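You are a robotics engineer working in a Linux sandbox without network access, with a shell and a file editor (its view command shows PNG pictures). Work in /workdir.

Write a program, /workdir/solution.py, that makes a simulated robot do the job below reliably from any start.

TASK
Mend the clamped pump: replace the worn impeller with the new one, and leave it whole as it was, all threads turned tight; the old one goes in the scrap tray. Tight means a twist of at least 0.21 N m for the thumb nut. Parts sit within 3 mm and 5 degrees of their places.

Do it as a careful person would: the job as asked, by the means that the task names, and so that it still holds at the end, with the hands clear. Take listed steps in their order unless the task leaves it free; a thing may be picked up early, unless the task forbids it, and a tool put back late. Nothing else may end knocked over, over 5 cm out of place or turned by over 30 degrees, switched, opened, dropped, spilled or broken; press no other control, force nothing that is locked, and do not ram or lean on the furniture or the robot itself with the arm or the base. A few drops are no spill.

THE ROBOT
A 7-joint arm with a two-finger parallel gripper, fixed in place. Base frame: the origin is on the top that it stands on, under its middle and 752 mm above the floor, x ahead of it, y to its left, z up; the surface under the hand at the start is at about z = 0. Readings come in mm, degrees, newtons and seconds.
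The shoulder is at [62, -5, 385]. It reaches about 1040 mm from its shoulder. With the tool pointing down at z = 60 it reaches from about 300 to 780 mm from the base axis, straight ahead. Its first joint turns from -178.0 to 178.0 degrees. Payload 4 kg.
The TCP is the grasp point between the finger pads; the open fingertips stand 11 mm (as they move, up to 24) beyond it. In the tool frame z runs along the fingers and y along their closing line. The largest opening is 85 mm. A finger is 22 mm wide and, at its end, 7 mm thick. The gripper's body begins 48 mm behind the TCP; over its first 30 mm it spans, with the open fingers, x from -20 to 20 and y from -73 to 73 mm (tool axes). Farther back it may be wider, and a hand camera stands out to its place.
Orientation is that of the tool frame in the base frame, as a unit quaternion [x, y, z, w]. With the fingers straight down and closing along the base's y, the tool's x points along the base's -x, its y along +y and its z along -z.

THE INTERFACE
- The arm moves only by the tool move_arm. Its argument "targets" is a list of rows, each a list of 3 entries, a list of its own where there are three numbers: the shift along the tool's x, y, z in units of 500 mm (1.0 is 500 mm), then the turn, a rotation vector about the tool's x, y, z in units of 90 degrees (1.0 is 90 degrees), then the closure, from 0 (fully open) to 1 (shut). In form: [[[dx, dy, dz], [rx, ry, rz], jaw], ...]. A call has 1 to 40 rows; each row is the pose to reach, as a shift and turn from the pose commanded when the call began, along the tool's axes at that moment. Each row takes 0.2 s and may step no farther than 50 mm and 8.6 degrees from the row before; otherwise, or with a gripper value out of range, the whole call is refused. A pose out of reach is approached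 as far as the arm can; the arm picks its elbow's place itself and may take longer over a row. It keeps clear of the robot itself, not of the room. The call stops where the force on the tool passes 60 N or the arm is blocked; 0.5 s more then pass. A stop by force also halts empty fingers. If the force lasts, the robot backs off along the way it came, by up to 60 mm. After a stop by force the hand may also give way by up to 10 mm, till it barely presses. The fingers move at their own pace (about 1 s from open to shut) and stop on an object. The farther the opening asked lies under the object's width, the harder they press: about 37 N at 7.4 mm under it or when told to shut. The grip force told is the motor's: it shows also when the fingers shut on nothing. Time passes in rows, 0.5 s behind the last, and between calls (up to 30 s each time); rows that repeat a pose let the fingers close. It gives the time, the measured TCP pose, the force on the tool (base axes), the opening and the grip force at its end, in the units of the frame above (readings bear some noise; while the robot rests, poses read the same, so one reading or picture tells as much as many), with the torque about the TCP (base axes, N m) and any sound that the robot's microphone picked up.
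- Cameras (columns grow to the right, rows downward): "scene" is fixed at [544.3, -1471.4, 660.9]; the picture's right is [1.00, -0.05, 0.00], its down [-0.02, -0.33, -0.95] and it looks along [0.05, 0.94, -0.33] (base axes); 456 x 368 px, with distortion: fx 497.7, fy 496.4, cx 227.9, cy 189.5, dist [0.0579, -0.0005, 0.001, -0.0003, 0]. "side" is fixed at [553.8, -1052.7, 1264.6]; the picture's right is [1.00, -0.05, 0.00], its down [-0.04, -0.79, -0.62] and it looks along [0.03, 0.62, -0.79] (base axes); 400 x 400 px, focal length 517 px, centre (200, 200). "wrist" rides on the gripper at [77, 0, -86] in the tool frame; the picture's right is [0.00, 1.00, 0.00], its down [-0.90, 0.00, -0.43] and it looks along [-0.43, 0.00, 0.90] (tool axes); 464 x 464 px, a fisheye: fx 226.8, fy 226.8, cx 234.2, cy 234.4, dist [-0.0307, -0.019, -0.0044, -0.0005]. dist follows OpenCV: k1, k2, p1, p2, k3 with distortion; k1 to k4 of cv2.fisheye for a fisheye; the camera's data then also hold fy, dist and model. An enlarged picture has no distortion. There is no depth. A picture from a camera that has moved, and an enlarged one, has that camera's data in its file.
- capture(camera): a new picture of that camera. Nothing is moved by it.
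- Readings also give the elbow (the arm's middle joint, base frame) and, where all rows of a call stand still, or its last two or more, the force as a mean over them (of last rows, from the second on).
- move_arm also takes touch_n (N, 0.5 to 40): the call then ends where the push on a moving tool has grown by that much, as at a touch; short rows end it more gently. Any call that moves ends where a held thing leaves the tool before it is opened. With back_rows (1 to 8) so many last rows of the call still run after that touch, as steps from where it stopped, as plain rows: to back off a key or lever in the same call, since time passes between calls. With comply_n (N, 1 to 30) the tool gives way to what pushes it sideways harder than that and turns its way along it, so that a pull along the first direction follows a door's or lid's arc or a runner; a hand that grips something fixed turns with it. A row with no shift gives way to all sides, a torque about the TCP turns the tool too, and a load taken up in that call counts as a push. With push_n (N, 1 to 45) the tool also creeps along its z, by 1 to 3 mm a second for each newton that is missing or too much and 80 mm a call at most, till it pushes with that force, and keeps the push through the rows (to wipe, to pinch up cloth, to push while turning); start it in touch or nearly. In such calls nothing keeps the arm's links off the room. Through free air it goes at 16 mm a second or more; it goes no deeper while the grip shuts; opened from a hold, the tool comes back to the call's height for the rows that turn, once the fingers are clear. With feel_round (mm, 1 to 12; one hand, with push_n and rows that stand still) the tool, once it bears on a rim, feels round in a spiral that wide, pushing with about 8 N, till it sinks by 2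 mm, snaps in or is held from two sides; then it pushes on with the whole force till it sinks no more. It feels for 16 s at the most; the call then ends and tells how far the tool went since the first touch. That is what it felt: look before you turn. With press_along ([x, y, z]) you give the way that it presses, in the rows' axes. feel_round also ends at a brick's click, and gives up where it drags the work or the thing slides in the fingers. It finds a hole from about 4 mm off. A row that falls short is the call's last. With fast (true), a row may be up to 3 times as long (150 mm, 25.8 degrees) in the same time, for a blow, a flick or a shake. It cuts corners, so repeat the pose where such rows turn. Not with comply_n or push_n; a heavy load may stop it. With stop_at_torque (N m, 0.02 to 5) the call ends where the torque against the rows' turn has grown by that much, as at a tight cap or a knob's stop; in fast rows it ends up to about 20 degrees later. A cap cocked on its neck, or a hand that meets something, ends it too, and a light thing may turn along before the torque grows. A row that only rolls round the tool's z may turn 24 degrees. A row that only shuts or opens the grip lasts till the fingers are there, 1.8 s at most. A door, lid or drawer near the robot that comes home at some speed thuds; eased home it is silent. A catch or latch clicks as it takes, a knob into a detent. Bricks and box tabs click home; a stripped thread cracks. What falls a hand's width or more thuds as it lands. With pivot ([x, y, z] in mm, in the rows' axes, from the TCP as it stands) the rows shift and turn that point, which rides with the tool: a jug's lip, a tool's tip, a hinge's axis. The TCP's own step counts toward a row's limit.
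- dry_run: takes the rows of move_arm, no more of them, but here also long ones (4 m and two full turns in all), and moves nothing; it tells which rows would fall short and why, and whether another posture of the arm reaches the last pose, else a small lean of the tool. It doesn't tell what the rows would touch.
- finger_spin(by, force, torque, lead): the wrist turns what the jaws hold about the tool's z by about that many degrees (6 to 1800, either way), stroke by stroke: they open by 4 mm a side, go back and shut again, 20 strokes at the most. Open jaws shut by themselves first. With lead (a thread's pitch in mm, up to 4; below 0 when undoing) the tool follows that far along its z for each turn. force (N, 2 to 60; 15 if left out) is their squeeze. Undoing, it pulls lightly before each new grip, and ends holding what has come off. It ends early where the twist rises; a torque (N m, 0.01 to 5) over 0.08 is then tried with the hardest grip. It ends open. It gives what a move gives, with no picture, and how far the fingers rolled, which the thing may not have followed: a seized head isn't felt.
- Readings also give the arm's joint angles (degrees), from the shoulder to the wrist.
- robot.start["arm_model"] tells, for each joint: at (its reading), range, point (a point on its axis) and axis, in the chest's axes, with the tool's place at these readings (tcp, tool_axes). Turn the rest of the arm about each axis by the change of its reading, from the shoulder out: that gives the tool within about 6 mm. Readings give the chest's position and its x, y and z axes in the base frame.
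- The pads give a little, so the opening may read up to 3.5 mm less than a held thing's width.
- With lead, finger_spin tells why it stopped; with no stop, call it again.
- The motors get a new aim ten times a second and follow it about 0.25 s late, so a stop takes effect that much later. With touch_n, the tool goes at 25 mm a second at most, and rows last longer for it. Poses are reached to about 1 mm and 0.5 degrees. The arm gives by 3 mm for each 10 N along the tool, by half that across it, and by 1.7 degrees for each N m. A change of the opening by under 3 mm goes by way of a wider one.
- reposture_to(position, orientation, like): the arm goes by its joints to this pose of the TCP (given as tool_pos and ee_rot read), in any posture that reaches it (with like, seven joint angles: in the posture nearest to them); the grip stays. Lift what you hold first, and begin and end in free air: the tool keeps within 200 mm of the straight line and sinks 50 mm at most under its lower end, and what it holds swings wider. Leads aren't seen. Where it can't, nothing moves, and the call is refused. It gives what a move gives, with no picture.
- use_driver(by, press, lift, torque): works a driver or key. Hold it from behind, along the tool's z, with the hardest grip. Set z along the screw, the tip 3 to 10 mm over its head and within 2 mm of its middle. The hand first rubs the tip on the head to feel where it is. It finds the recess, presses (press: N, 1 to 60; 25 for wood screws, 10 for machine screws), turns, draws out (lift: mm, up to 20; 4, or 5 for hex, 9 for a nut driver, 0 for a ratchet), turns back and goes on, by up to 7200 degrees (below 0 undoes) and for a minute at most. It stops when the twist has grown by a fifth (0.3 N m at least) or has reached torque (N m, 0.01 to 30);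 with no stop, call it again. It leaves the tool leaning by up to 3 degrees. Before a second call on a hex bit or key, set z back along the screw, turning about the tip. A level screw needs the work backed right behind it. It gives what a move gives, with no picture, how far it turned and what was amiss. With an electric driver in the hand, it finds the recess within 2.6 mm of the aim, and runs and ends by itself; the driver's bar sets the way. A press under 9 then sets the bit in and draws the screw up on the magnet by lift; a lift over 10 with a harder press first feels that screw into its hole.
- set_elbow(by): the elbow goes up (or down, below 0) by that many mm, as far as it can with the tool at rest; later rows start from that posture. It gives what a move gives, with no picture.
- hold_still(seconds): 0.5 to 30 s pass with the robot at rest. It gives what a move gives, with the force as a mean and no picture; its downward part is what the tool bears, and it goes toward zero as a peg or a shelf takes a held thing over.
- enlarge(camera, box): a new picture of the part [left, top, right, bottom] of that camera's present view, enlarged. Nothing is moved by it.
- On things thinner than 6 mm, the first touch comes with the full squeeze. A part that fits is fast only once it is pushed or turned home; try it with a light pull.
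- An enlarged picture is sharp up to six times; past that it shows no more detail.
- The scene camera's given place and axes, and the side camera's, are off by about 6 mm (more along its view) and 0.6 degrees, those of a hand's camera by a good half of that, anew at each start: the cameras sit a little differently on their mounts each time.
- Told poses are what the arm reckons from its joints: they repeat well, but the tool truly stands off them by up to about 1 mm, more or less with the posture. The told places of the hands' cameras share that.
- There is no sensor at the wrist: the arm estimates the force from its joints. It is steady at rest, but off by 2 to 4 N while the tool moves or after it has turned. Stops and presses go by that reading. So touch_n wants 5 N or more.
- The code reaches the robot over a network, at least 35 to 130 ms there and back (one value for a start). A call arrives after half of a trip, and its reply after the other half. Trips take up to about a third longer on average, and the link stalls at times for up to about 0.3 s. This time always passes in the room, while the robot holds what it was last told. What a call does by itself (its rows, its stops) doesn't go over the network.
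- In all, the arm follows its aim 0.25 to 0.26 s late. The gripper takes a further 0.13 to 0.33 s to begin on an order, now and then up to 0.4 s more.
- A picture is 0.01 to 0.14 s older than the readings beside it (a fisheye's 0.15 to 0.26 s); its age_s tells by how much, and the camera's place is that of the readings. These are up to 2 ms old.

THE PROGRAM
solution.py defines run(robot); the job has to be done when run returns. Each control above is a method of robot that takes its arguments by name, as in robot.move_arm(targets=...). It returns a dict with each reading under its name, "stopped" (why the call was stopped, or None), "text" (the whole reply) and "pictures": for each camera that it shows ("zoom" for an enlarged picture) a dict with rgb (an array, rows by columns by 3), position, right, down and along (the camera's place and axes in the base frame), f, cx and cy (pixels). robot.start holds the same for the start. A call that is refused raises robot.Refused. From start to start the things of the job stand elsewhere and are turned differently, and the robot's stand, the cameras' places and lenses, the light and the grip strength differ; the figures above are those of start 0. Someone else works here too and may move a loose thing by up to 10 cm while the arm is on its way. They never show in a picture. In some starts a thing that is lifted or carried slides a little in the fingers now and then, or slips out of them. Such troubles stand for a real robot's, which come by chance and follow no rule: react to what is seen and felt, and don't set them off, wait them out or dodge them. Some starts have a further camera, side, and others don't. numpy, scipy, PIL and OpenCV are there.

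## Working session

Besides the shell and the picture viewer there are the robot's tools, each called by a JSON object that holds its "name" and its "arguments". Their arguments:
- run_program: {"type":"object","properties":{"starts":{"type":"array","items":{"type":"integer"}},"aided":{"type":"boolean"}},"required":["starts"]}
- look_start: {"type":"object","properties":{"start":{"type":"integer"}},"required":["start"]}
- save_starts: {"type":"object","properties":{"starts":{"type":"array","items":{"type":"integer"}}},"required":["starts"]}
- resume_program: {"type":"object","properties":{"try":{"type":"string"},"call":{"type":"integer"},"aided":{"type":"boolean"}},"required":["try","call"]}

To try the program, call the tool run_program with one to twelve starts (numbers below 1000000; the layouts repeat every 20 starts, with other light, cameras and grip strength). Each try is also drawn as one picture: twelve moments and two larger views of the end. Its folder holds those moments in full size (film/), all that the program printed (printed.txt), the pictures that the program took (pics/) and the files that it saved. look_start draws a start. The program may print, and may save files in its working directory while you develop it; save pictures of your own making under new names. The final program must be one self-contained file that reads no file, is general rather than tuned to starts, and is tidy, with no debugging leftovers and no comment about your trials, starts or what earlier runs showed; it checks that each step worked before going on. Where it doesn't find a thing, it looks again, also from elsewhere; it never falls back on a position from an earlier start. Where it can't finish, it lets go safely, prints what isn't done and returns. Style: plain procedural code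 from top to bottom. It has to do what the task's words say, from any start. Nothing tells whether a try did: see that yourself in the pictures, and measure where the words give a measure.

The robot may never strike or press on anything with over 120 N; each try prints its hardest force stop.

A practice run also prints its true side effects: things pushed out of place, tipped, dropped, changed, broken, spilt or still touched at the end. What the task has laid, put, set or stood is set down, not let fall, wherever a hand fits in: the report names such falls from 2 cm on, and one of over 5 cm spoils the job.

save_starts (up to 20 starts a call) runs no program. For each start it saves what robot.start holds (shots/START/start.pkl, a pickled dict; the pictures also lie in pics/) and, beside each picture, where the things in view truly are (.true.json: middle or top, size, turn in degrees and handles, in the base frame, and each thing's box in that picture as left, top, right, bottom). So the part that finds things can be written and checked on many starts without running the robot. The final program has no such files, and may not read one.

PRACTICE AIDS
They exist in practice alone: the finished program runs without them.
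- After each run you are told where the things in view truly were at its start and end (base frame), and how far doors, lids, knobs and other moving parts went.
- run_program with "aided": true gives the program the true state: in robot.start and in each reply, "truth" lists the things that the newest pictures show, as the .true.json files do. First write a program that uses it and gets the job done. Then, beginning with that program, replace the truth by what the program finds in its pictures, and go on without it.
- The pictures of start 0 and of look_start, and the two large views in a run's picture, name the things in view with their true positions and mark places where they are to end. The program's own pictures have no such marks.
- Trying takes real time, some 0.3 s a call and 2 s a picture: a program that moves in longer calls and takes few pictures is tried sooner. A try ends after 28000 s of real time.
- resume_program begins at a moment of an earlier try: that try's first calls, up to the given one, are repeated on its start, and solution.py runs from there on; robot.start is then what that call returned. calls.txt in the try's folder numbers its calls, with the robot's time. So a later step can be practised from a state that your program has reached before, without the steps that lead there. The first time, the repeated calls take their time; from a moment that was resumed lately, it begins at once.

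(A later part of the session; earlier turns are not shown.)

```bash
cd /workdir && cat src/4_motion.py src/3_scene.py
```

```text
# ---------------------------------------------------------------- moving the arm

def tool():
    reading = state["reading"]
    return np.array(reading["tool_pos"], float), Rotation.from_quat(reading["ee_rot"])


def present_twist():
    position, rotation = state["aim"]
    last_joint = state["reading"]["joint angles"][6]
    return last_joint + wrap(tilt_and_yaw(rotation, -UP)[1] - azimuth(position) - last_joint)


def jaw_for(opening):
    return float(np.clip(1 - opening / 85.0, 0, 1))


def use(control, **arguments):
    """Run one of the robot's own motions and take the aim from where it ends."""
    state["reading"] = getattr(state["robot"], control)(**arguments)
    state["aim"] = tool()
    return state["reading"]


def has_width(width):
    return abs(state["reading"]["finger_gap"] - width) < 3.5


def send(path, jaws, loaded, options):
    """One move_arm call. Rows count from the commanded pose, so that is tracked as the aim."""
    back = invert(state["aim"])
    steps = [compose(back, pose) for pose in path]
    rows = [[(shift / 500).tolist(), (rotation.as_rotvec(degrees=True) / 90).tolist(), jaw]
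            for (shift, rotation), jaw in zip(steps, jaws)]
    for before, row in zip(rows, rows[1:]):
        vector = np.array(row[1])
        if np.linalg.norm(vector - before[1]) > 2:
            row[1] = (vector * (1 - 4 / np.linalg.norm(vector))).tolist()
    reply = use("move_arm", targets=rows, **options)
    state["jaw"] = jaws[-1]
    if reply["stopped"] or "out of reach" in reply["text"]:
        return False
    shift, rotation = compose(invert(path[-1]), tool())
    trust = 0.0 if loaded else 0.35 if np.linalg.norm(shift) < 2.0 else 0.9
    state["aim"] = compose(path[-1], (trust * shift, turn(trust * rotation.as_rotvec(degrees=True))))
    return True


def follow(path, jaws=None, loaded=False, **options):
    """Go through the poses; tell whether the last was reached. Loaded: the hand bears on something."""
    jaws = jaws or [state["jaw"]] * len(path)
    for done in range(0, len(path), 40):
        arrived = send(path[done:done + 40], jaws[done:done + 40], loaded, options)
        if state["held"] and not arrived and "force" not in (state["reading"]["stopped"] or ""):
            send([state["aim"]] * 3, [1.0] * 3, True, {})
        if state["held"] and state["reading"]["finger_gap"] < 4.0:
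            name, state["held"] = state["held"], None
            state["places"][name] = at_height(tool()[0], 0), UNTURNED
            raise Slipped(f"the {name} slipped out of the fingers")
        if not arrived:
            return False
    return True


def line(start, end, step):
    vector = (end[1] * start[1].inv()).as_rotvec(degrees=True)
    count = int(max(np.linalg.norm(end[0] - start[0]) / step, np.linalg.norm(vector) / 7.5)) + 1
    return [(start[0] + share * (end[0] - start[0]), turn(share * vector) * start[1])
            for share in np.arange(1, count + 1) / count]


def move(pose, step=20.0):
    if not follow(line(state["aim"], pose, step)):
        raise Stuck("the arm was stopped on its way")


def rest(loaded=False):
    follow([state["aim"]], loaded=loaded)


def set_jaw(jaw):
    follow([state["aim"]], [jaw], loaded=True)


def settle(pose):
    """Ease the hand to a pose nearby and nudge it to stand there closely; False if it meets something."""
    if not any(follow(line(state["aim"], pose, 5.0), touch_n=12) for _ in range(2)):
        return False
    for _ in range(5):
        if level_distance(tool()[0], pose[0]) < 0.4 or np.linalg.norm(state["reading"]["ft_force"]) > 12:
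            break
        move(pose)
    return True


def lower(pose, force, past=3.0, near=1.0, up=UP):
    """Go down to a little past the pose, unless something bears first; the height left over it."""
    for _ in range(4):
        before = (tool()[0] - pose[0]) @ up
        start = raised(pose, (state["aim"][0] - pose[0]) @ up, up)
        through = follow(line(start, raised(pose, -past, up), 3.0), loaded=True, touch_n=force)
        left = (tool()[0] - pose[0]) @ up
        if through or left < near or before - left < 0.7:
            break
    return left


def rise(by, step=10.0):
    move(within_reach(raised(state["aim"], by)), step)


def lift_elbow():
    """Bring the elbow back over the arm if it has wandered to one side."""
    elbow = np.array(state["reading"]["elbow"]) - SHOULDER
    sideways = elbow @ direction(azimuth(tool()[0]) + 90.0)
    if abs(sideways) > 120 + 1.2 * abs(present_twist()):
        use("set_elbow", by=300)


def travel(goal):
    """Go to a pose in an arc about the robot, just high enough over what stands on the way."""
    start = state["aim"]
    shares = np.linspace(0, 1, 41)
    sweep = azimuth(goal[0]) - azimuth(start[0])
    radii = np.interp(shares, [0, 1], level_distance([start[0], goal[0]], SHOULDER))
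    points = at_height(SHOULDER, 0) + radii[:, None] * direction(azimuth(start[0]) + shares * sweep)
    (tilt_from, heading), (tilt_to, goal_heading) = [tilt_and_yaw(pose[1], -UP) for pose in (start, goal)]
    swing = wrap(goal_heading - azimuth(goal[0])) - present_twist() + sweep

    def rotation_at(share):
        return turn(tilt_from + share * (tilt_to - tilt_from)) * facing(heading + share * swing)

    columns = obstacles(spread=30.0)
    z = ndimage.maximum_filter1d([lift_needed((point, rotation_at(share)), columns)
                                  for point, share in zip(points, shares)], 3)
    z[0], z[-1] = max(z[0], start[0][2]), max(z[-1], goal[0][2])
    z = np.minimum(np.maximum.accumulate(z), np.maximum.accumulate(z[::-1])[::-1])

    corners = np.vstack([start[0], points + z[:, None] * UP, goal[0]])
    progress = np.concatenate([[0], shares, [1]])
    effort = np.maximum(np.linalg.norm(np.diff(corners, axis=0), axis=1) / (25 if state["held"] else 35),
                        np.diff(progress) * (abs(swing) + np.linalg.norm(tilt_to - tilt_from)) / 7.0)
    effort = np.concatenate([[0], np.cumsum(effort + 1e-6)])
    path = [start]
    for done in np.linspace(0, effort[-1], int(effort[-1]) + 2)[1:]:
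        position = np.array([np.interp(done, effort, column) for column in corners.T])
        path += line(path[-1], within_reach((position, rotation_at(np.interp(done, effort, progress)))), 45.0)
    if not follow(path[1:]):
        raise Stuck("the arm was stopped on its way")


def take_posture():
    """Bring the arm into its plain posture: elbow on top, hand down, camera on the far side."""
    angle, out, z = np.clip(azimuth(tool()[0]), RIGHTMOST, LEFTMOST - 10), 440.0, 430.0
    position = at_height(SHOULDER, z) + out * direction(angle)
    up = z + HAND - SHOULDER[2]
    span = np.hypot(out, up)
    elbow = np.degrees(np.arccos((span ** 2 - UPPER_ARM ** 2 - FOREARM ** 2) / (2 * UPPER_ARM * FOREARM)))
    shoulder = np.degrees(np.arctan2(out, up) - np.arcsin(FOREARM * np.sin(np.radians(elbow)) / span))
    try:
        use("reposture_to", position=position.tolist(), orientation=facing(angle).as_quat().tolist(),
            like=[float(joint) for joint in (angle, shoulder, 0, elbow, 0, 180 - shoulder - elbow, 0)])
    except state["robot"].Refused:
        travel((position, facing(angle)))
        use("set_elbow", by=300)


# ---------------------------------------------------------------- looking with the hand camera

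def labelled(picture):
    return dict(picture, tool=tool(), gap=state["reading"]["finger_gap"])


def wide_view():
    picture = labelled(state["robot"].capture(camera="wrist")["pictures"]["wrist"])
    picture = remounted(picture, state["mount_error"])
    carve(picture)
    return picture


def raw_close_up(kind, pose, margin):
    """An enlarged picture, with the camera's data as told, of where a part of this kind would be."""
    camera = state["camera"]
    moved = compose(tool(), invert(camera["tool"]))
    camera = dict(camera, position=placed(camera["position"], moved),
                  **{axis: moved[1].apply(camera[axis]) for axis in ("right", "down", "along")})
    camera = remounted(camera, state["mount_error"])
    pixels = project(camera, placed(OUTLINE[kind][:, :3], pose))
    size = min(camera["rgb"].shape[:2])
    half = np.ptp(pixels, axis=0).max() / 2 + margin * pixels_per_mm(camera, pose[0])
    half = np.clip(half, size / 12, size / 4)
    middle = np.clip((pixels.min(0) + pixels.max(0)) / 2, half, size - half)
    box = [int(value) for value in (*(middle - half), *(middle + half))]
    return labelled(state["robot"].enlarge(camera="wrist", box=box)["pictures"]["zoom"])


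def close_up(kind, pose, margin=8.0):
    return remounted(raw_close_up(kind, pose, margin), state["mount_error"])


def viewpoint(place, z, twist=0.0, back=CAMERA_OUT):
    """A hand pose at this height, back from the place by as much as the camera stands out unless told."""
    heading = azimuth(place) + twist
    position = at_height(place, z) - back * direction(heading)
    farthest = np.sqrt(REACH ** 2 - (z + HAND - SHOULDER[2]) ** 2) - 15
    out = np.clip(level_distance(position, SHOULDER), 310, farthest)
    angle = np.clip(azimuth(position), RIGHTMOST, LEFTMOST + 10)
    return at_height(SHOULDER, z) + out * direction(angle), facing(heading)


def go_and_look(view):
    """Come to rest at a viewpoint, or as far over it as the things below ask for."""
    travel(raised(view, max(0.0, lift_needed(view, obstacles(spread=10.0)))))
    rest()


def calibrate(pictures, pose):
    """Fit the camera's mounting error to views of the cover from several sides; the cover's pose, or None."""
    doubt = np.concatenate([[3, 3, 4, 0.4, 0.4, 0.4], [20, 20, 5],
                            np.tile([0.2, 0.2, 0.2, 0.05, 0.05, 0.05], len(pictures))])

    def unpacked(change):
        change = change * doubt
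        views = [remounted(picture, change[:6] + own)
                 for picture, own in zip(pictures, change[9:].reshape(-1, 6))]
        return views, (pose[0] + [change[6], change[7], 0], turn(change[8] * UP) * pose[1])

    def residuals(change):
        views, cover = unpacked(change)
        errors = [softened(edge_errors(view, found, cover), scale) for view, found in zip(views, edges)]
        return np.concatenate([np.concatenate(errors) * scale / 0.25, change])

    edges = []
    for picture in pictures:
        seen = search(picture, OUTLINE["cover"], pose, 20, yawed(pose[1], "cover", 6))
        seen, quality = refine(picture, OUTLINE["cover"], seen, np.array([4, 4, 4, 1, 1, 3]))
        if quality < 0.5:
            return None
        edges.append(find_edges(picture, OUTLINE["cover"], seen, 0.5))
    change = np.zeros(len(doubt))
    for scale in (10.0, 0.25):
        change = least_squares(residuals, change, max_nfev=12).x
    if abs(change[9:]).max() > 8:
        return None
    state["mount_error"] = (change * doubt)[:6]
    return unpacked(change)[1]


# ---------------------------------------------------------------- finding things in wide views

def disc_mean(image, radius):
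    kernel = disc(radius).astype(np.float32)
    return cv2.filter2D(image, -1, kernel / kernel.sum())


def pump_candidates(picture):
    """Poses of the cover, best first: two brass nuts a stud spacing apart with a dark lid between."""
    masks = colours(picture)
    grid = level_grid(at_height(picture["position"], COVER_TOP_Z + 13), 520, 2.0)
    brass = sample(picture, masks["brass"], grid)
    likeness = disc_mean(brass, 6) - 0.6 * disc_mean(brass, 14)
    likeness = cv2.GaussianBlur(likeness, (0, 0), 1.5)
    peaks = (likeness == ndimage.maximum_filter(likeness, 11)) & (likeness > 0.3)
    nuts, merits = grid[peaks], likeness[peaks]
    found = []
    for i, j in zip(*np.triu_indices(len(nuts), 1)):
        misfit = abs(level_distance(nuts[i], nuts[j]) - 2 * STUD_OUT)
        if misfit < 16:
            middle = at_height((nuts[i] + nuts[j]) / 2, COVER_TOP_Z)
            other = masks["mat"] | masks["paper"] | masks["brass"]
            lid = 1 - sample(picture, other, level_grid(middle, 26, 2.0)).mean()
            pose = at_height(middle, DECK_Z), turn(bearing(nuts[i] - nuts[j]) * UP)
            if lid > 0.4:
                found.append((merits[i] + merits[j] + 2 * lid - misfit / 20, pose))
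    return [pose for _, pose in sorted(found, key=lambda item: -item[0])[:3]]


def behind_pump(picture, points):
    eye = picture["position"]
    hidden = np.zeros(points.shape[:-1], bool)
    for z in np.arange(30.0, min(225.0, eye[2]), 10.0):
        passing = points + (eye - points) * ((z - points[..., 2:]) / (eye[2] - points[..., 2:]))
        x, y, _ = np.moveaxis(placed(passing, invert(state["places"]["pump"])), -1, 0)
        hidden |= (np.hypot(x, y) < 47) | ((abs(x) < 68) & (abs(y) < 15) & (z > DECK_Z - 15))
    return hidden


def look_alikes(name):
    """The kinds and poses of the other known things that have this thing's colour."""
    return [(KIND[other], pose) for other, pose in state["places"].items()
            if other != name and COLOUR[KIND[other]] == COLOUR[KIND[name]]]


def patches(picture, name, level=0.0):
    """Patches with the colour and about the size of this thing, on the bench or at a level on the pump."""
    z, core, least, most = PATCH[KIND[name]]
    masks, colour, pump = colours(picture), COLOUR[KIND[name]], state["places"]["pump"]
    if level:
        grid = level_grid(at_height(pump[0], level + z), 80, 2.0)
        mask = sample(picture, masks[colour], grid) > 0.5
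    else:
        grid = level_grid(at_height(picture["position"], z), min(1.6 * picture["position"][2], 700), 2.0)
        mask = (sample(picture, masks[colour], grid) > 0.5) & ~behind_pump(picture, grid)
    if name == "tray":
        mask = ndimage.binary_fill_holes(mask)
    for kind, pose in look_alikes(name):
        mask &= sample(picture, cv2.dilate(silhouette(picture, kind, pose), disc(2)), grid) < 0.5
    mask = cv2.morphologyEx(mask.astype(np.uint8), cv2.MORPH_CLOSE, disc(2))
    labels, count = ndimage.label(cv2.morphologyEx(mask, cv2.MORPH_OPEN, disc(core / 2)))
    ground = (sample(picture, masks["mat"] | masks["red"], grid) > 0.5) | (level_distance(grid, pump[0]) < 100)
    found = []
    for label in range(1, count + 1):
        patch = labels == label
        if least < 4 * patch.sum() < most:
            around = cv2.dilate(patch.astype(np.uint8), disc(8)).astype(bool) & ~patch
            place = at_height(grid[patch].mean(0), level)
            if ground[around].mean() > 0.25 and level_distance(place, SHOULDER) < 985:
                found.append((place, grid[patch][:, :2]))
    return found


def ground_shares(picture, points):
    """How much of these points shows the mat, and how much the tray."""
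    masks = colours(picture)
    return [sample(picture, masks[colour], points).mean() for colour in ("mat", "red")]


# ---------------------------------------------------------------- the map of free space
# Obstacles are columns (x, y, top); the hand and the forearm are balls (x, y, z, radius).

def carve(picture):
    """Mark as empty all space through which this camera sees the mat."""
    mat = colours(picture)["mat"].astype(np.uint8)
    mat = cv2.morphologyEx(mat, cv2.MORPH_OPEN, disc(4))
    if picture.get("model") != "fisheye":
        mat = cv2.erode(mat, disc(5))
    for layer, z in zip(state["filled"], state["layers"]):
        layer &= sample(picture, mat, state["cells"] + z * UP) < 0.9


def note_place(name, pose):
    """Remember where a known thing is, and take it out of the map of the unknown ones."""
    state["places"][name] = pose
    state["filled"][:, level_distance(state["cells"], pose[0]) < RADIUS[KIND[name]] + 15] = False


def obstacles(ignore=None, spread=0.0):
    """All that may stand on the bench but one known thing; the unknown things are widened by spread."""
    filled, cells = state["filled"], state["cells"]
    tops = filled[0] * (filled * (state["layers"][:, None, None] + 10)).max(0)
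    tops[((cells[..., :2] > STAND_LOW) & (cells[..., :2] < STAND_HIGH)).all(-1)] = STAND_TOP
    tops = cv2.dilate(tops.astype(np.float32), disc(spread / CELL))
    known = [surface(KIND[name], pose) for name, pose in state["places"].items() if name != ignore]
    return np.vstack([cells[tops > 0] + tops[tops > 0, None] * UP, *known, *state["felt"]])


def wrist_and_elbow(pose):
    """Where these joints are when the hand is at the pose and the elbow on top."""
    wrist = pose[0] - HAND * pose[1].apply(UP)
    span = np.linalg.norm(wrist - SHOULDER)
    along = (wrist - SHOULDER) / span
    over = (UP - along[2] * along) / np.linalg.norm(UP - along[2] * along)
    out = min((span ** 2 + UPPER_ARM ** 2 - FOREARM ** 2) / (2 * span), UPPER_ARM)
    return wrist, SHOULDER + out * along + np.sqrt(UPPER_ARM ** 2 - out ** 2) * over


def overreach(pose):
    """1 if the wrist would be too far from the shoulder or bent too much, -1 if too near, else 0."""
    wrist, elbow = wrist_and_elbow(pose)
    if np.linalg.norm(wrist - SHOULDER) > REACH or (wrist - elbow) @ pose[1].apply(UP) < -0.33 * FOREARM:
        return 1
    return -1 if level_distance(wrist, SHOULDER) < NEAREST else 0


def within_reach(pose):
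    """The pose, leaning outward or inward as much as the arm needs to get there."""
    for _ in range(60):
        if not overreach(pose):
            break
        pose = pose[0], turn(overreach(pose) * direction(azimuth(pose[0]) - 90.0)) * pose[1]
    return pose


def arm_balls(pose, opening):
    side = opening / 2
    paired = np.array([[7, side + 4, 19, 5], [-7, side + 4, 19, 5], [0, side + 5, 5, 12],
                       [0, side + 12, -14, 16], [0, side + 22, -45, 24], [50, 28, -145, 24]])
    balls = np.vstack([paired, paired * [1, -1, 1, 1], [75, 0, -90, 22], [-38, 0, -88, 22], [0, 0, -85, 42],
                       [0, 0, -130, 42], [0, 0, -180, 42], [0, 0, -240, 48], [0, 0, -HAND, 65]])
    wrist, elbow = wrist_and_elbow(pose)
    forearm = [[*(wrist + share * (elbow - wrist)), 65] for share in (0.25, 0.5)]
    return np.vstack([np.column_stack([placed(balls[:, :3], pose), balls[:, 3]]), forearm])


def lift_needed(pose, columns):
    """How far the pose must rise, or may sink, for the arm and its load to pass well over the columns."""
    balls = arm_balls(pose, max(state["reading"]["finger_gap"], 85 * (1 - state["jaw"])))
    if state["held"]:
        balls = np.vstack([balls, np.insert(surface(KIND[state["held"]], compose(pose, state["grip"]))[::3], 3, 0, 1)])
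    columns = columns[level_distance(columns, pose[0]) < level_distance(balls[:, :3], pose[0]).max() + 95]
    spans = (balls[:, 3:] + 28) ** 2 - level_distance(balls[:, None, :3], columns) ** 2
    lifts = columns[:, 2] + np.sqrt(abs(spans)) - balls[:, 2:3]
    return lifts[spans > 0].max(initial=55 - (balls[:, 2] - balls[:, 3]).min())


def best_hand(options, floor, ignore=None):
    """Of options (cost, hand pose, width between the pads), the one with most room for least cost."""
    columns = obstacles(ignore)
    columns = columns[(columns[:, 2] > floor + 10) & (level_distance(columns, options[0][1][0]) < 450)]
    best, best_cost = None, 600.0
    for cost, pose, width in sorted(options, key=first):
        if cost >= best_cost:
            break
        lean = 180 - tilt_angle(pose[1])
        if lean > MAX_LEAN or overreach(pose) or overreach(raised(pose, -40, pose[1].apply(UP))):
            continue
        twist = abs(wrap(tilt_and_yaw(pose[1], -UP)[1] - azimuth(pose[0])))
        balls = arm_balls(pose, width + 16)
        body = balls[:, 3] > 20
        if twist > MAX_TWIST or (balls[body, 2] - 1.4 * balls[body, 3]).min() < floor:
            continue
        offsets = balls[:, None, :3] - columns
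        offsets[..., 2] = np.maximum(offsets[..., 2], 0)
        room = np.linalg.norm(offsets, axis=2).min(1, initial=200.0) - balls[:, 3]
        wanted = np.minimum(balls[:, 3] + 3, 30)
        cost += 0.08 * twist + lean ** 2 / 90 + (4 * np.maximum(0, wanted - room) ** 2 / wanted).sum()
        if cost < best_cost and room[body].min() > 0:
            best, best_cost = (pose, width), cost
    if best is None:
        raise Stuck("the hand has no room or reach there")
    return best


def free_spot(name, wanted):
    """Bare mat near the hand and well within reach, if possible as far from tall things as wanted."""
    columns, out = obstacles(name), level_distance(state["cells"], SHOULDER)
    cells = state["cells"][(out > 320) & (out < 690)]
    cells = cells[(azimuth(cells) > RIGHTMOST) & (azimuth(cells) < LEFTMOST)]
    room = KDTree(columns[:, :2]).query(cells[:, :2])[0] - RADIUS[KIND[name]]
    hand_room = KDTree(columns[columns[:, 2] > 70, :2]).query(cells[:, :2])[0]
    cost = (2 * level_distance(cells, tool()[0]) + 4 * np.maximum(0, 70 - room)
            + 4 * np.maximum(0, wanted - hand_room)
            + 3 * np.maximum(0, abs(level_distance(cells, SHOULDER) - 530) - 70))
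    cost[(room < 30) | (hand_room < 110)] = np.inf
    if not np.isfinite(cost.min()):
        raise Stuck(f"there is no free place for the {name}")
    return cells[cost.argmin()]
```

```bash
cd /workdir && ls runs/032_start42 | head -30; grep -n "thud" runs/032_start42/log.txt | cut -c1-250; cat dev/sum.sh; cat runs/032_start42/printed.txt | tail -5 | cut -c1-400
```

```text
calls.txt
film
film.png
fit_0002.pkl
fit_0007.pkl
fit_0011.pkl
fit_0015.pkl
fit_0019.pkl
fit_0023.pkl
fit_0029.pkl
fit_0088.pkl
fit_0132.pkl
fit_0147.pkl
fit_0154.pkl
fit_0162.pkl
fit_0169.pkl
fit_0173.pkl
fit_0183.pkl
fit_0190.pkl
fit_0193.pkl
fit_0209.pkl
fit_0212.pkl
fit_0215.pkl
fit_0222.pkl
fit_0235.pkl
fit_0239.pkl
fit_0252.pkl
fit_0253.pkl
fit_0257.pkl
fit_0258.pkl
306:   #200 move_a22 t=434.6 ([494.2 120.3 298.5] <d -43.3 t0.1,-0.3>) F[-0.1 1.6 -1.1] Tz-0.29 g0.0/39 q[1, 27, -21, 95, 11, 60, -68] ez762 heard: thud | stopped in row 22: the held thing left the tool; the commanded pose is now the measured one
307:   #201 move_a3 t=435.8 ([494.1 120.3 298.5] <d -43.2 t0.1,-0.3>) F[-0.6 1.6 -1.2] Tz-0.28 g0.0/40 q[1, 27, -21, 95, 11, 60, -68] ez762 heard: thud, thud, thud
grep -v "^   #\|refine\|= lower\|= grip\|check_grip\|draw_off\|free_spot\|= put_down\|= look_for\|> park" $1 | sed 's/ real=.*//; s/= \(fit_freely\|fit_upright\|grasp_for\|fit_silhouettes\|guesses_in\|take_hold\|placing_hand\).*->/= \1 ->/' | cut -c1-${2:-150}
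! recover Stuck the cover was not found
! recover Stuck the cover was not found
! recover Stuck the cover was not found
Stopped: the cover was not found. Not done: put on the cover, screw on the first nut, screw on the second nut.
real time 1108
```

```bash
cd /workdir && sed -n 280,330p runs/032_start42/log.txt | cut -c1-230; ls runs/032_start42/film
```

```text
= lower (([490.9 116.7 212.1] <d -14.9 t-0.2,-0.6>) 15) -> -0.79
   #187 move_a1 t=412.6 ([490.6 116.7 211.3] <d -14.9 t-0.1,-0.8>) F[-0.2 0.0 0.7] Tz0.15 g33.4/0 q[-2, 34, -26, 103, 20, 47, -48] ez733 
> confirm_seat (new impeller ([492.2 116.0 172.0] <u -14.7 t0.0,0.0>)) #187 t=412.6 real=469
   #188 move_a4 t=414.1 ([490.9 116.8 242.5] <d -14.9 t-0.1,-0.8>) F[1.2 0.1 -1.1] Tz0.3 g33.4/0 q[-3, 32, -27, 101, 18, 51, -46] ez745 
   #189 move_a1 t=415.0 ([490.9 116.8 242.0] <d -14.9 t-0.1,-0.7>) F[1.3 0.5 -0.4] Tz0.32 g33.4/0 q[-3, 32, -27, 101, 18, 51, -47] ez744 
  . refine pic190 impeller (([492.3 115.9 172.2] <u -14.9 t0.1,0.2>) 0.72)
  . refine pic190 ? (([501.3 120.1 173.1] <u -13.3 t-0.0,-4.4>) 0.24)
= fit_upright (pic190 impeller [492.2 116.0 172.0] 6) -> ([492.3 115.9 172.0] <u -14.9 t0.0,0.0>)
> put_on (cover) #190 t=415.0 real=473
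> pick_up (cover) #190 t=415.0 real=473
= grasp_for (cover ([460.7 440.7 0.0] <u 137.9 t0.0,0.0>) ()) -> (([460.7 440.7 58.0] <d 47.9 t-0.0,-0.0>) 10.00)
   #191 move_a13 t=418.5 ([460.4 440.6 112.5] <d 47.9 t-0.4,0.1>) F[1.8 -1.7 0.4] Tz0.09 g25.5/0 q[32, 62, -34, 71, 36, 58, -23] ez587 
   #192 move_a1 t=419.4 ([460.3 440.2 112.6] <d 47.8 t-0.3,0.1>) F[1.0 -1.4 0.6] Tz0.05 g25.5/0 q[32, 62, -34, 71, 36, 58, -23] ez588 
  . refine pic193 cover (([460.8 440.6 -0.1] <u -42.1 t-0.0,-0.0>) 1.00)
= fit_upright (pic193 cover [460.7 440.7 0.0] 18) -> ([460.8 440.7 0.0] <u -42.1 t0.0,0.0>)
= grasp_for (cover ([460.8 440.7 0.0] <u -42.1 t0.0,0.0>) () ([460.7 440.7 58.0] <d 47.9 t-0.0,-0.0>)) -> (([460.8 440.7 58.0] <d 47.9 t-0.0,-0.0>) 10.00)
   #194 move_a7 t=421.7 ([460.9 439.7 82.5] <d 47.9 t0.1,0.0>) F[-0.7 2.2 0.2] Tz-0.04 g25.5/0 q[32, 64, -33, 72, 37, 54, -23] ez572 
   #195 move_a1 t=422.6 ([460.1 441.2 82.6] <d 47.9 t0.1,0.0>) F[-0.4 1.8 -0.6] Tz0.03 g25.5/0 q[32, 64, -33, 72, 37, 54, -23] ez572 
   #196 move_a1 t=423.6 ([461.0 441.0 82.0] <d 47.8 t0.1,0.0>) F[-0.9 1.9 -1.2] Tz0.03 g25.5/0 q[32, 64, -33, 72, 37, 54, -23] ez571 
   #197 move_a9 t=426.0 ([461.1 441.0 57.2] <d 47.9 t0.1,0.0>) F[-0.1 -1.1 1.9] Tz0.11 g25.5/0 q[32, 66, -32, 72, 37, 52, -24] ez557 
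= lower (([460.8 440.7 58.0] <d 47.9 t-0.0,-0.0>) 10) -> -0.80
   #198 move_a1 t=427.7 ([461.1 441.0 58.0] <d 47.9 t0.2,0.2>) F[0.2 -0.9 0.8] Tz0.18 g9.9/49 q[32, 66, -32, 72, 37, 52, -24] ez557 
= take_hold (cover ([460.8 440.7 0.0] <u -42.1 t0.0,0.0>) 10.00) -> True
> draw_off (15.00) #198 t=427.7 real=483
   #199 move_a4 t=429.1 ([460.6 440.6 72.9] <d 47.9 t0.1,0.0>) F[-1.5 -0.1 -2.3] Tz-0.12 g9.9/48 q[32, 65, -33, 72, 38, 54, -24] ez565 
> slide_on (([492.2 116.0 172.0] <u 45.1 t0.0,0.0>) 215.00 15) #199 t=429.1 real=484
   #200 move_a22 t=434.6 ([494.2 120.3 298.5] <d -43.3 t0.1,-0.3>) F[-0.1 1.6 -1.1] Tz-0.29 g0.0/39 q[1, 27, -21, 95, 11, 60, -68] ez762 heard: thud | stopped in row 22: the held thing left the tool; the commanded pose is now the 
   #201 move_a3 t=435.8 ([494.1 120.3 298.5] <d -43.2 t0.1,-0.3>) F[-0.6 1.6 -1.2] Tz-0.28 g0.0/40 q[1, 27, -21, 95, 11, 60, -68] ez762 heard: thud, thud, thud
! slide_on Slipped the cover slipped out of the fingers
! put_on Slipped the cover slipped out of the fingers
> recover (cover) #201 t=435.8 real=491
   #202 move_a1 t=437.4 ([494.1 120.3 298.5] <d -43.2 t0.1,-0.3>) F[-0.3 1.5 -1.2] Tz-0.26 g39.9/0 q[1, 27, -21, 95, 11, 60, -68] ez762 
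   #203 move_a5 t=439.1 ([494.2 120.7 338.3] <d -43.2 t0.2,-0.3>) F[-0.1 1.2 -0.2] Tz-0.14 g39.9/0 q[1, 24, -21, 91, 9, 66, -67] ez770 
> look_for (cover) #203 t=439.1 real=493
   #204 move_a1 t=440.0 ([494.1 120.7 338.2] <d -43.2 t0.1,-0.3>) F[-0.5 1.5 -0.2] Tz-0.17 g39.9/0 q[1, 24, -21, 91, 9, 67, -67] ez770 
   #205 move_a1 t=440.8 ([494.1 120.7 338.3] <d -43.2 t0.1,-0.3>) F[-0.3 1.5 -0.2] Tz-0.18 g39.9/0 q[1, 24, -21, 91, 9, 67, -67] ez770 
= guesses_in (pic206 cover ([494.1 120.3 0.0] <u 0.0 t0.0,0.0>)) -> (([492.2 116.0 192.0] <u 45.1 t0.0,0.0>))
> examine (cover ([492.2 116.0 192.0] <u 45.1 t0.0,0.0>)) #206 t=440.8 real=496
   #207 move_a23 t=446.8 ([496.5 107.2 366.6] <d 115.2 t0.1,0.1>) F[-0.4 2.9 -0.5] Tz-0.3 g85.1/0 q[-23, 34, -61, 86, 30, 78, 75] ez739 
   #208 move_a1 t=447.6 ([496.5 107.6 365.9] <d 115.0 t0.0,0.3>) F[0.0 2.3 0.1] Tz-0.23 g85.1/0 q[-23, 34, -61, 86, 30, 78, 75] ez738 
   #210 move_a29 t=454.3 ([491.1 125.7 365.8] <d -85.1 t-0.2,-0.2>) F[-1.2 1.6 -0.8] Tz0.01 g85.1/0 q[6, 22, -14, 88, 6, 71, -106] ez776 
   #211 move_a1 t=455.2 ([491.2 125.6 365.9] <d -84.8 t-0.2,-0.2>) F[-1.0 1.9 -0.7] Tz-0.04 g85.1/0 q[6, 22, -14, 88, 6, 71, -106] ez776 
   #213 move_a15 t=459.1 ([482.9 113.2 365.8] <d 14.8 t0.0,-0.1>) F[0.0 1.8 -0.7] Tz-0.18 g85.1/0 q[-10, 24, -36, 89, 14, 72, -13] ez772 
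   #214 move_a1 t=459.9 ([483.0 113.3 365.9] <d 14.8 t0.0,-0.1>) F[0.0 1.5 -0.8] Tz-0.2 g85.1/0 q[-10, 24, -36, 89, 14, 72, -14] ez772 
  . refine pic209 cover (([530.8 91.1 170.6] <u 58.3 t-6.2,-2.2>) 0.13)
  . refine pic209 cover (([536.5 95.6 214.0] <u 57.4 t-42.3,-45.7>) 0.11)
  . refine pic209 cover (([451.4 106.6 184.2] <u 44.3 t-43.1,-41.6>) 0.12)
  . refine pic209 cover (([511.5 121.4 213.9] <u 48.0 t-33.9,-36.0>) 0.16)
  . refine pic209 cover (([512.4 110.5 190.0] <u 42.0 t-32.0,-37.3>) 0.15)
  . refine pic209 cover (([513.2 118.4 205.2] <u 36.3 t-22.6,-25.6>) 0.17)
  . refine pic209 cover (([542.5 89.9 186.3] <u 57.9 t-22.0,-23.8>) 0.14)
00_0s.png
01_27s.png
02_69s.png
03_98s.png
04_134s.png
05_200s.png
06_257s.png
07_357s.png
08_447s.png
09_586s.png
10_838s.png
11_885s.png
```

View /workdir/runs/032_start42/film.png

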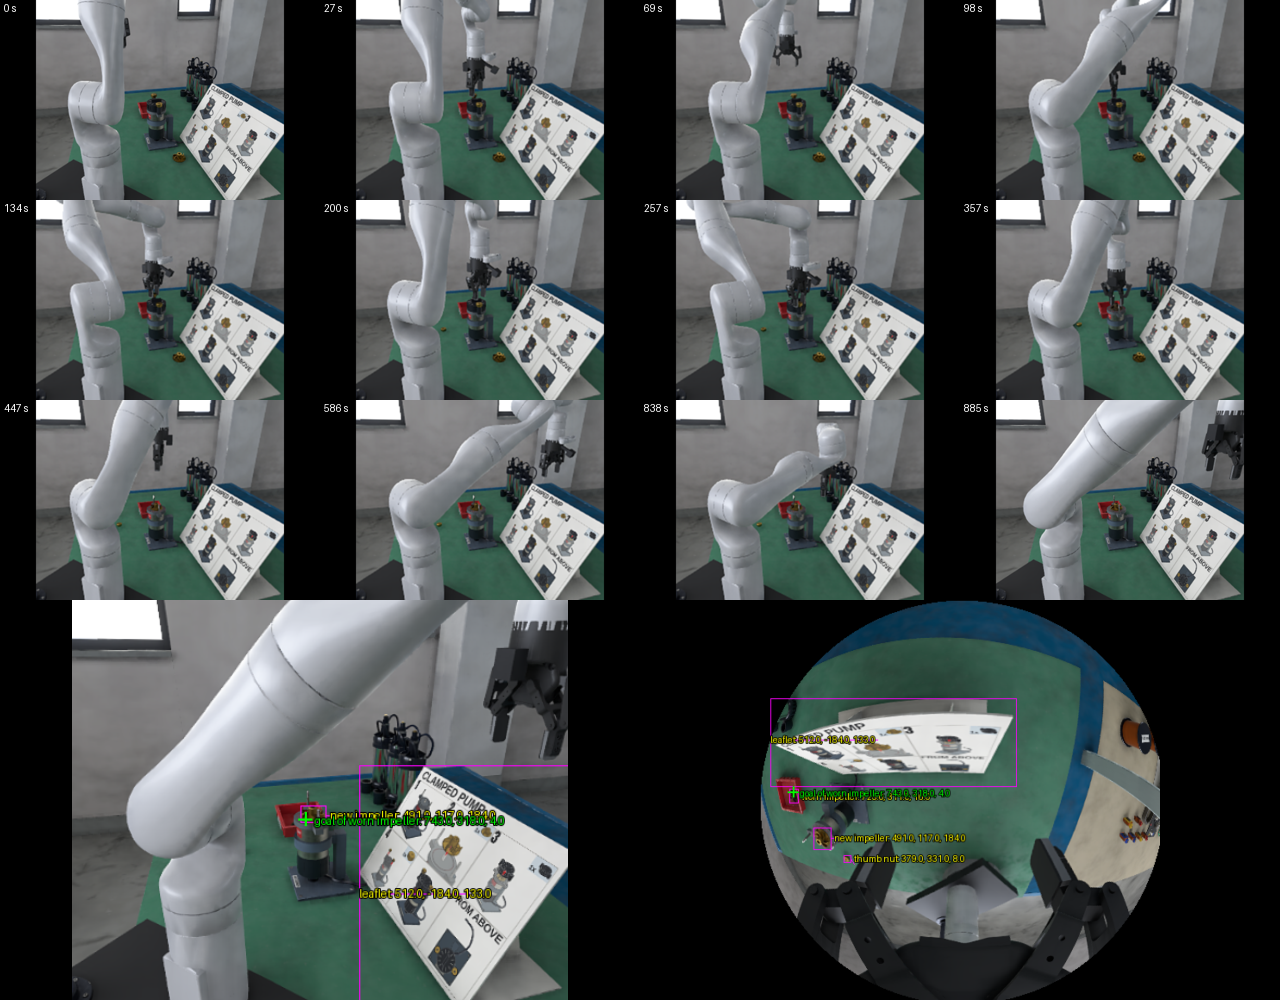

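```bash
cd /workdir && ls runs/032_start42/pics | grep -v json | grep wrist | head -60 | tr '\n' ' '; cat dev/map.py | head -40
```

```text
000_wrist.png 001_wrist.png 007_wrist.png 012_wrist.png 017_wrist.png 022_wrist.png 026_wrist.png 033_wrist.png 038_wrist.png 041_wrist.png 045_wrist.png 049_wrist.png 053_wrist.png 059_wrist.png 198_wrist.png 205_wrist.png 243_wrist.png 257_wrist.png 260_wrist.png 274_wrist.png 278_wrist.png 292_wrist.png 297_wrist.png 302_wrist.png 306_wrist.png 320_wrist.png 325_wrist.png 339_wrist.png 342_wrist.png 355_wrist.png 360_wrist.png 373_wrist.png 378_wrist.png 384_wrist.png 388_wrist.png 391_wrist.png 396_wrist.png 409_wrist.png 412_wrist.png 425_wrist.png 429_wrist.png 443_wrist.png 448_wrist.png 453_wrist.png 457_wrist.png 460_wrist.png from util import *
g=src()
s=pickle.load(open(sys.argv[1],'rb')); g['state'].update(s)
h=g['height_map']()
im=cv2.applyColorMap((h/300*255).astype(np.uint8),cv2.COLORMAP_JET)
im=cv2.resize(im,None,fx=4,fy=4,interpolation=cv2.INTER_NEAREST)
for v in range(-1000,1001,200):
    p=int((v+1100)/10*4+2)
    cv2.line(im,(p,0),(p,884),(128,128,128),1); cv2.line(im,(0,p),(884,p),(128,128,128),1)
    cv2.putText(im,f'y{v}',(p,12),0,.4,(255,255,255)); cv2.putText(im,f'x{v}',(0,p),0,.4,(255,255,255))
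cv2.imwrite('/tmp/map.png',im)
print({k:v[0] for k,v in s['places'].items()}, s['pump'][0])
```

```bash
cd /workdir && python3 -c "
import cv2,numpy as np
p='runs/032_start42/pics/'
ims=[cv2.imread(p+n+'_wrist.png') for n in ('007','045','243','260')]
cv2.imwrite('/tmp/a.png',np.vstack([np.hstack(ims[:2]),np.hstack(ims[2:])]))"
```

```text
(no output)
```

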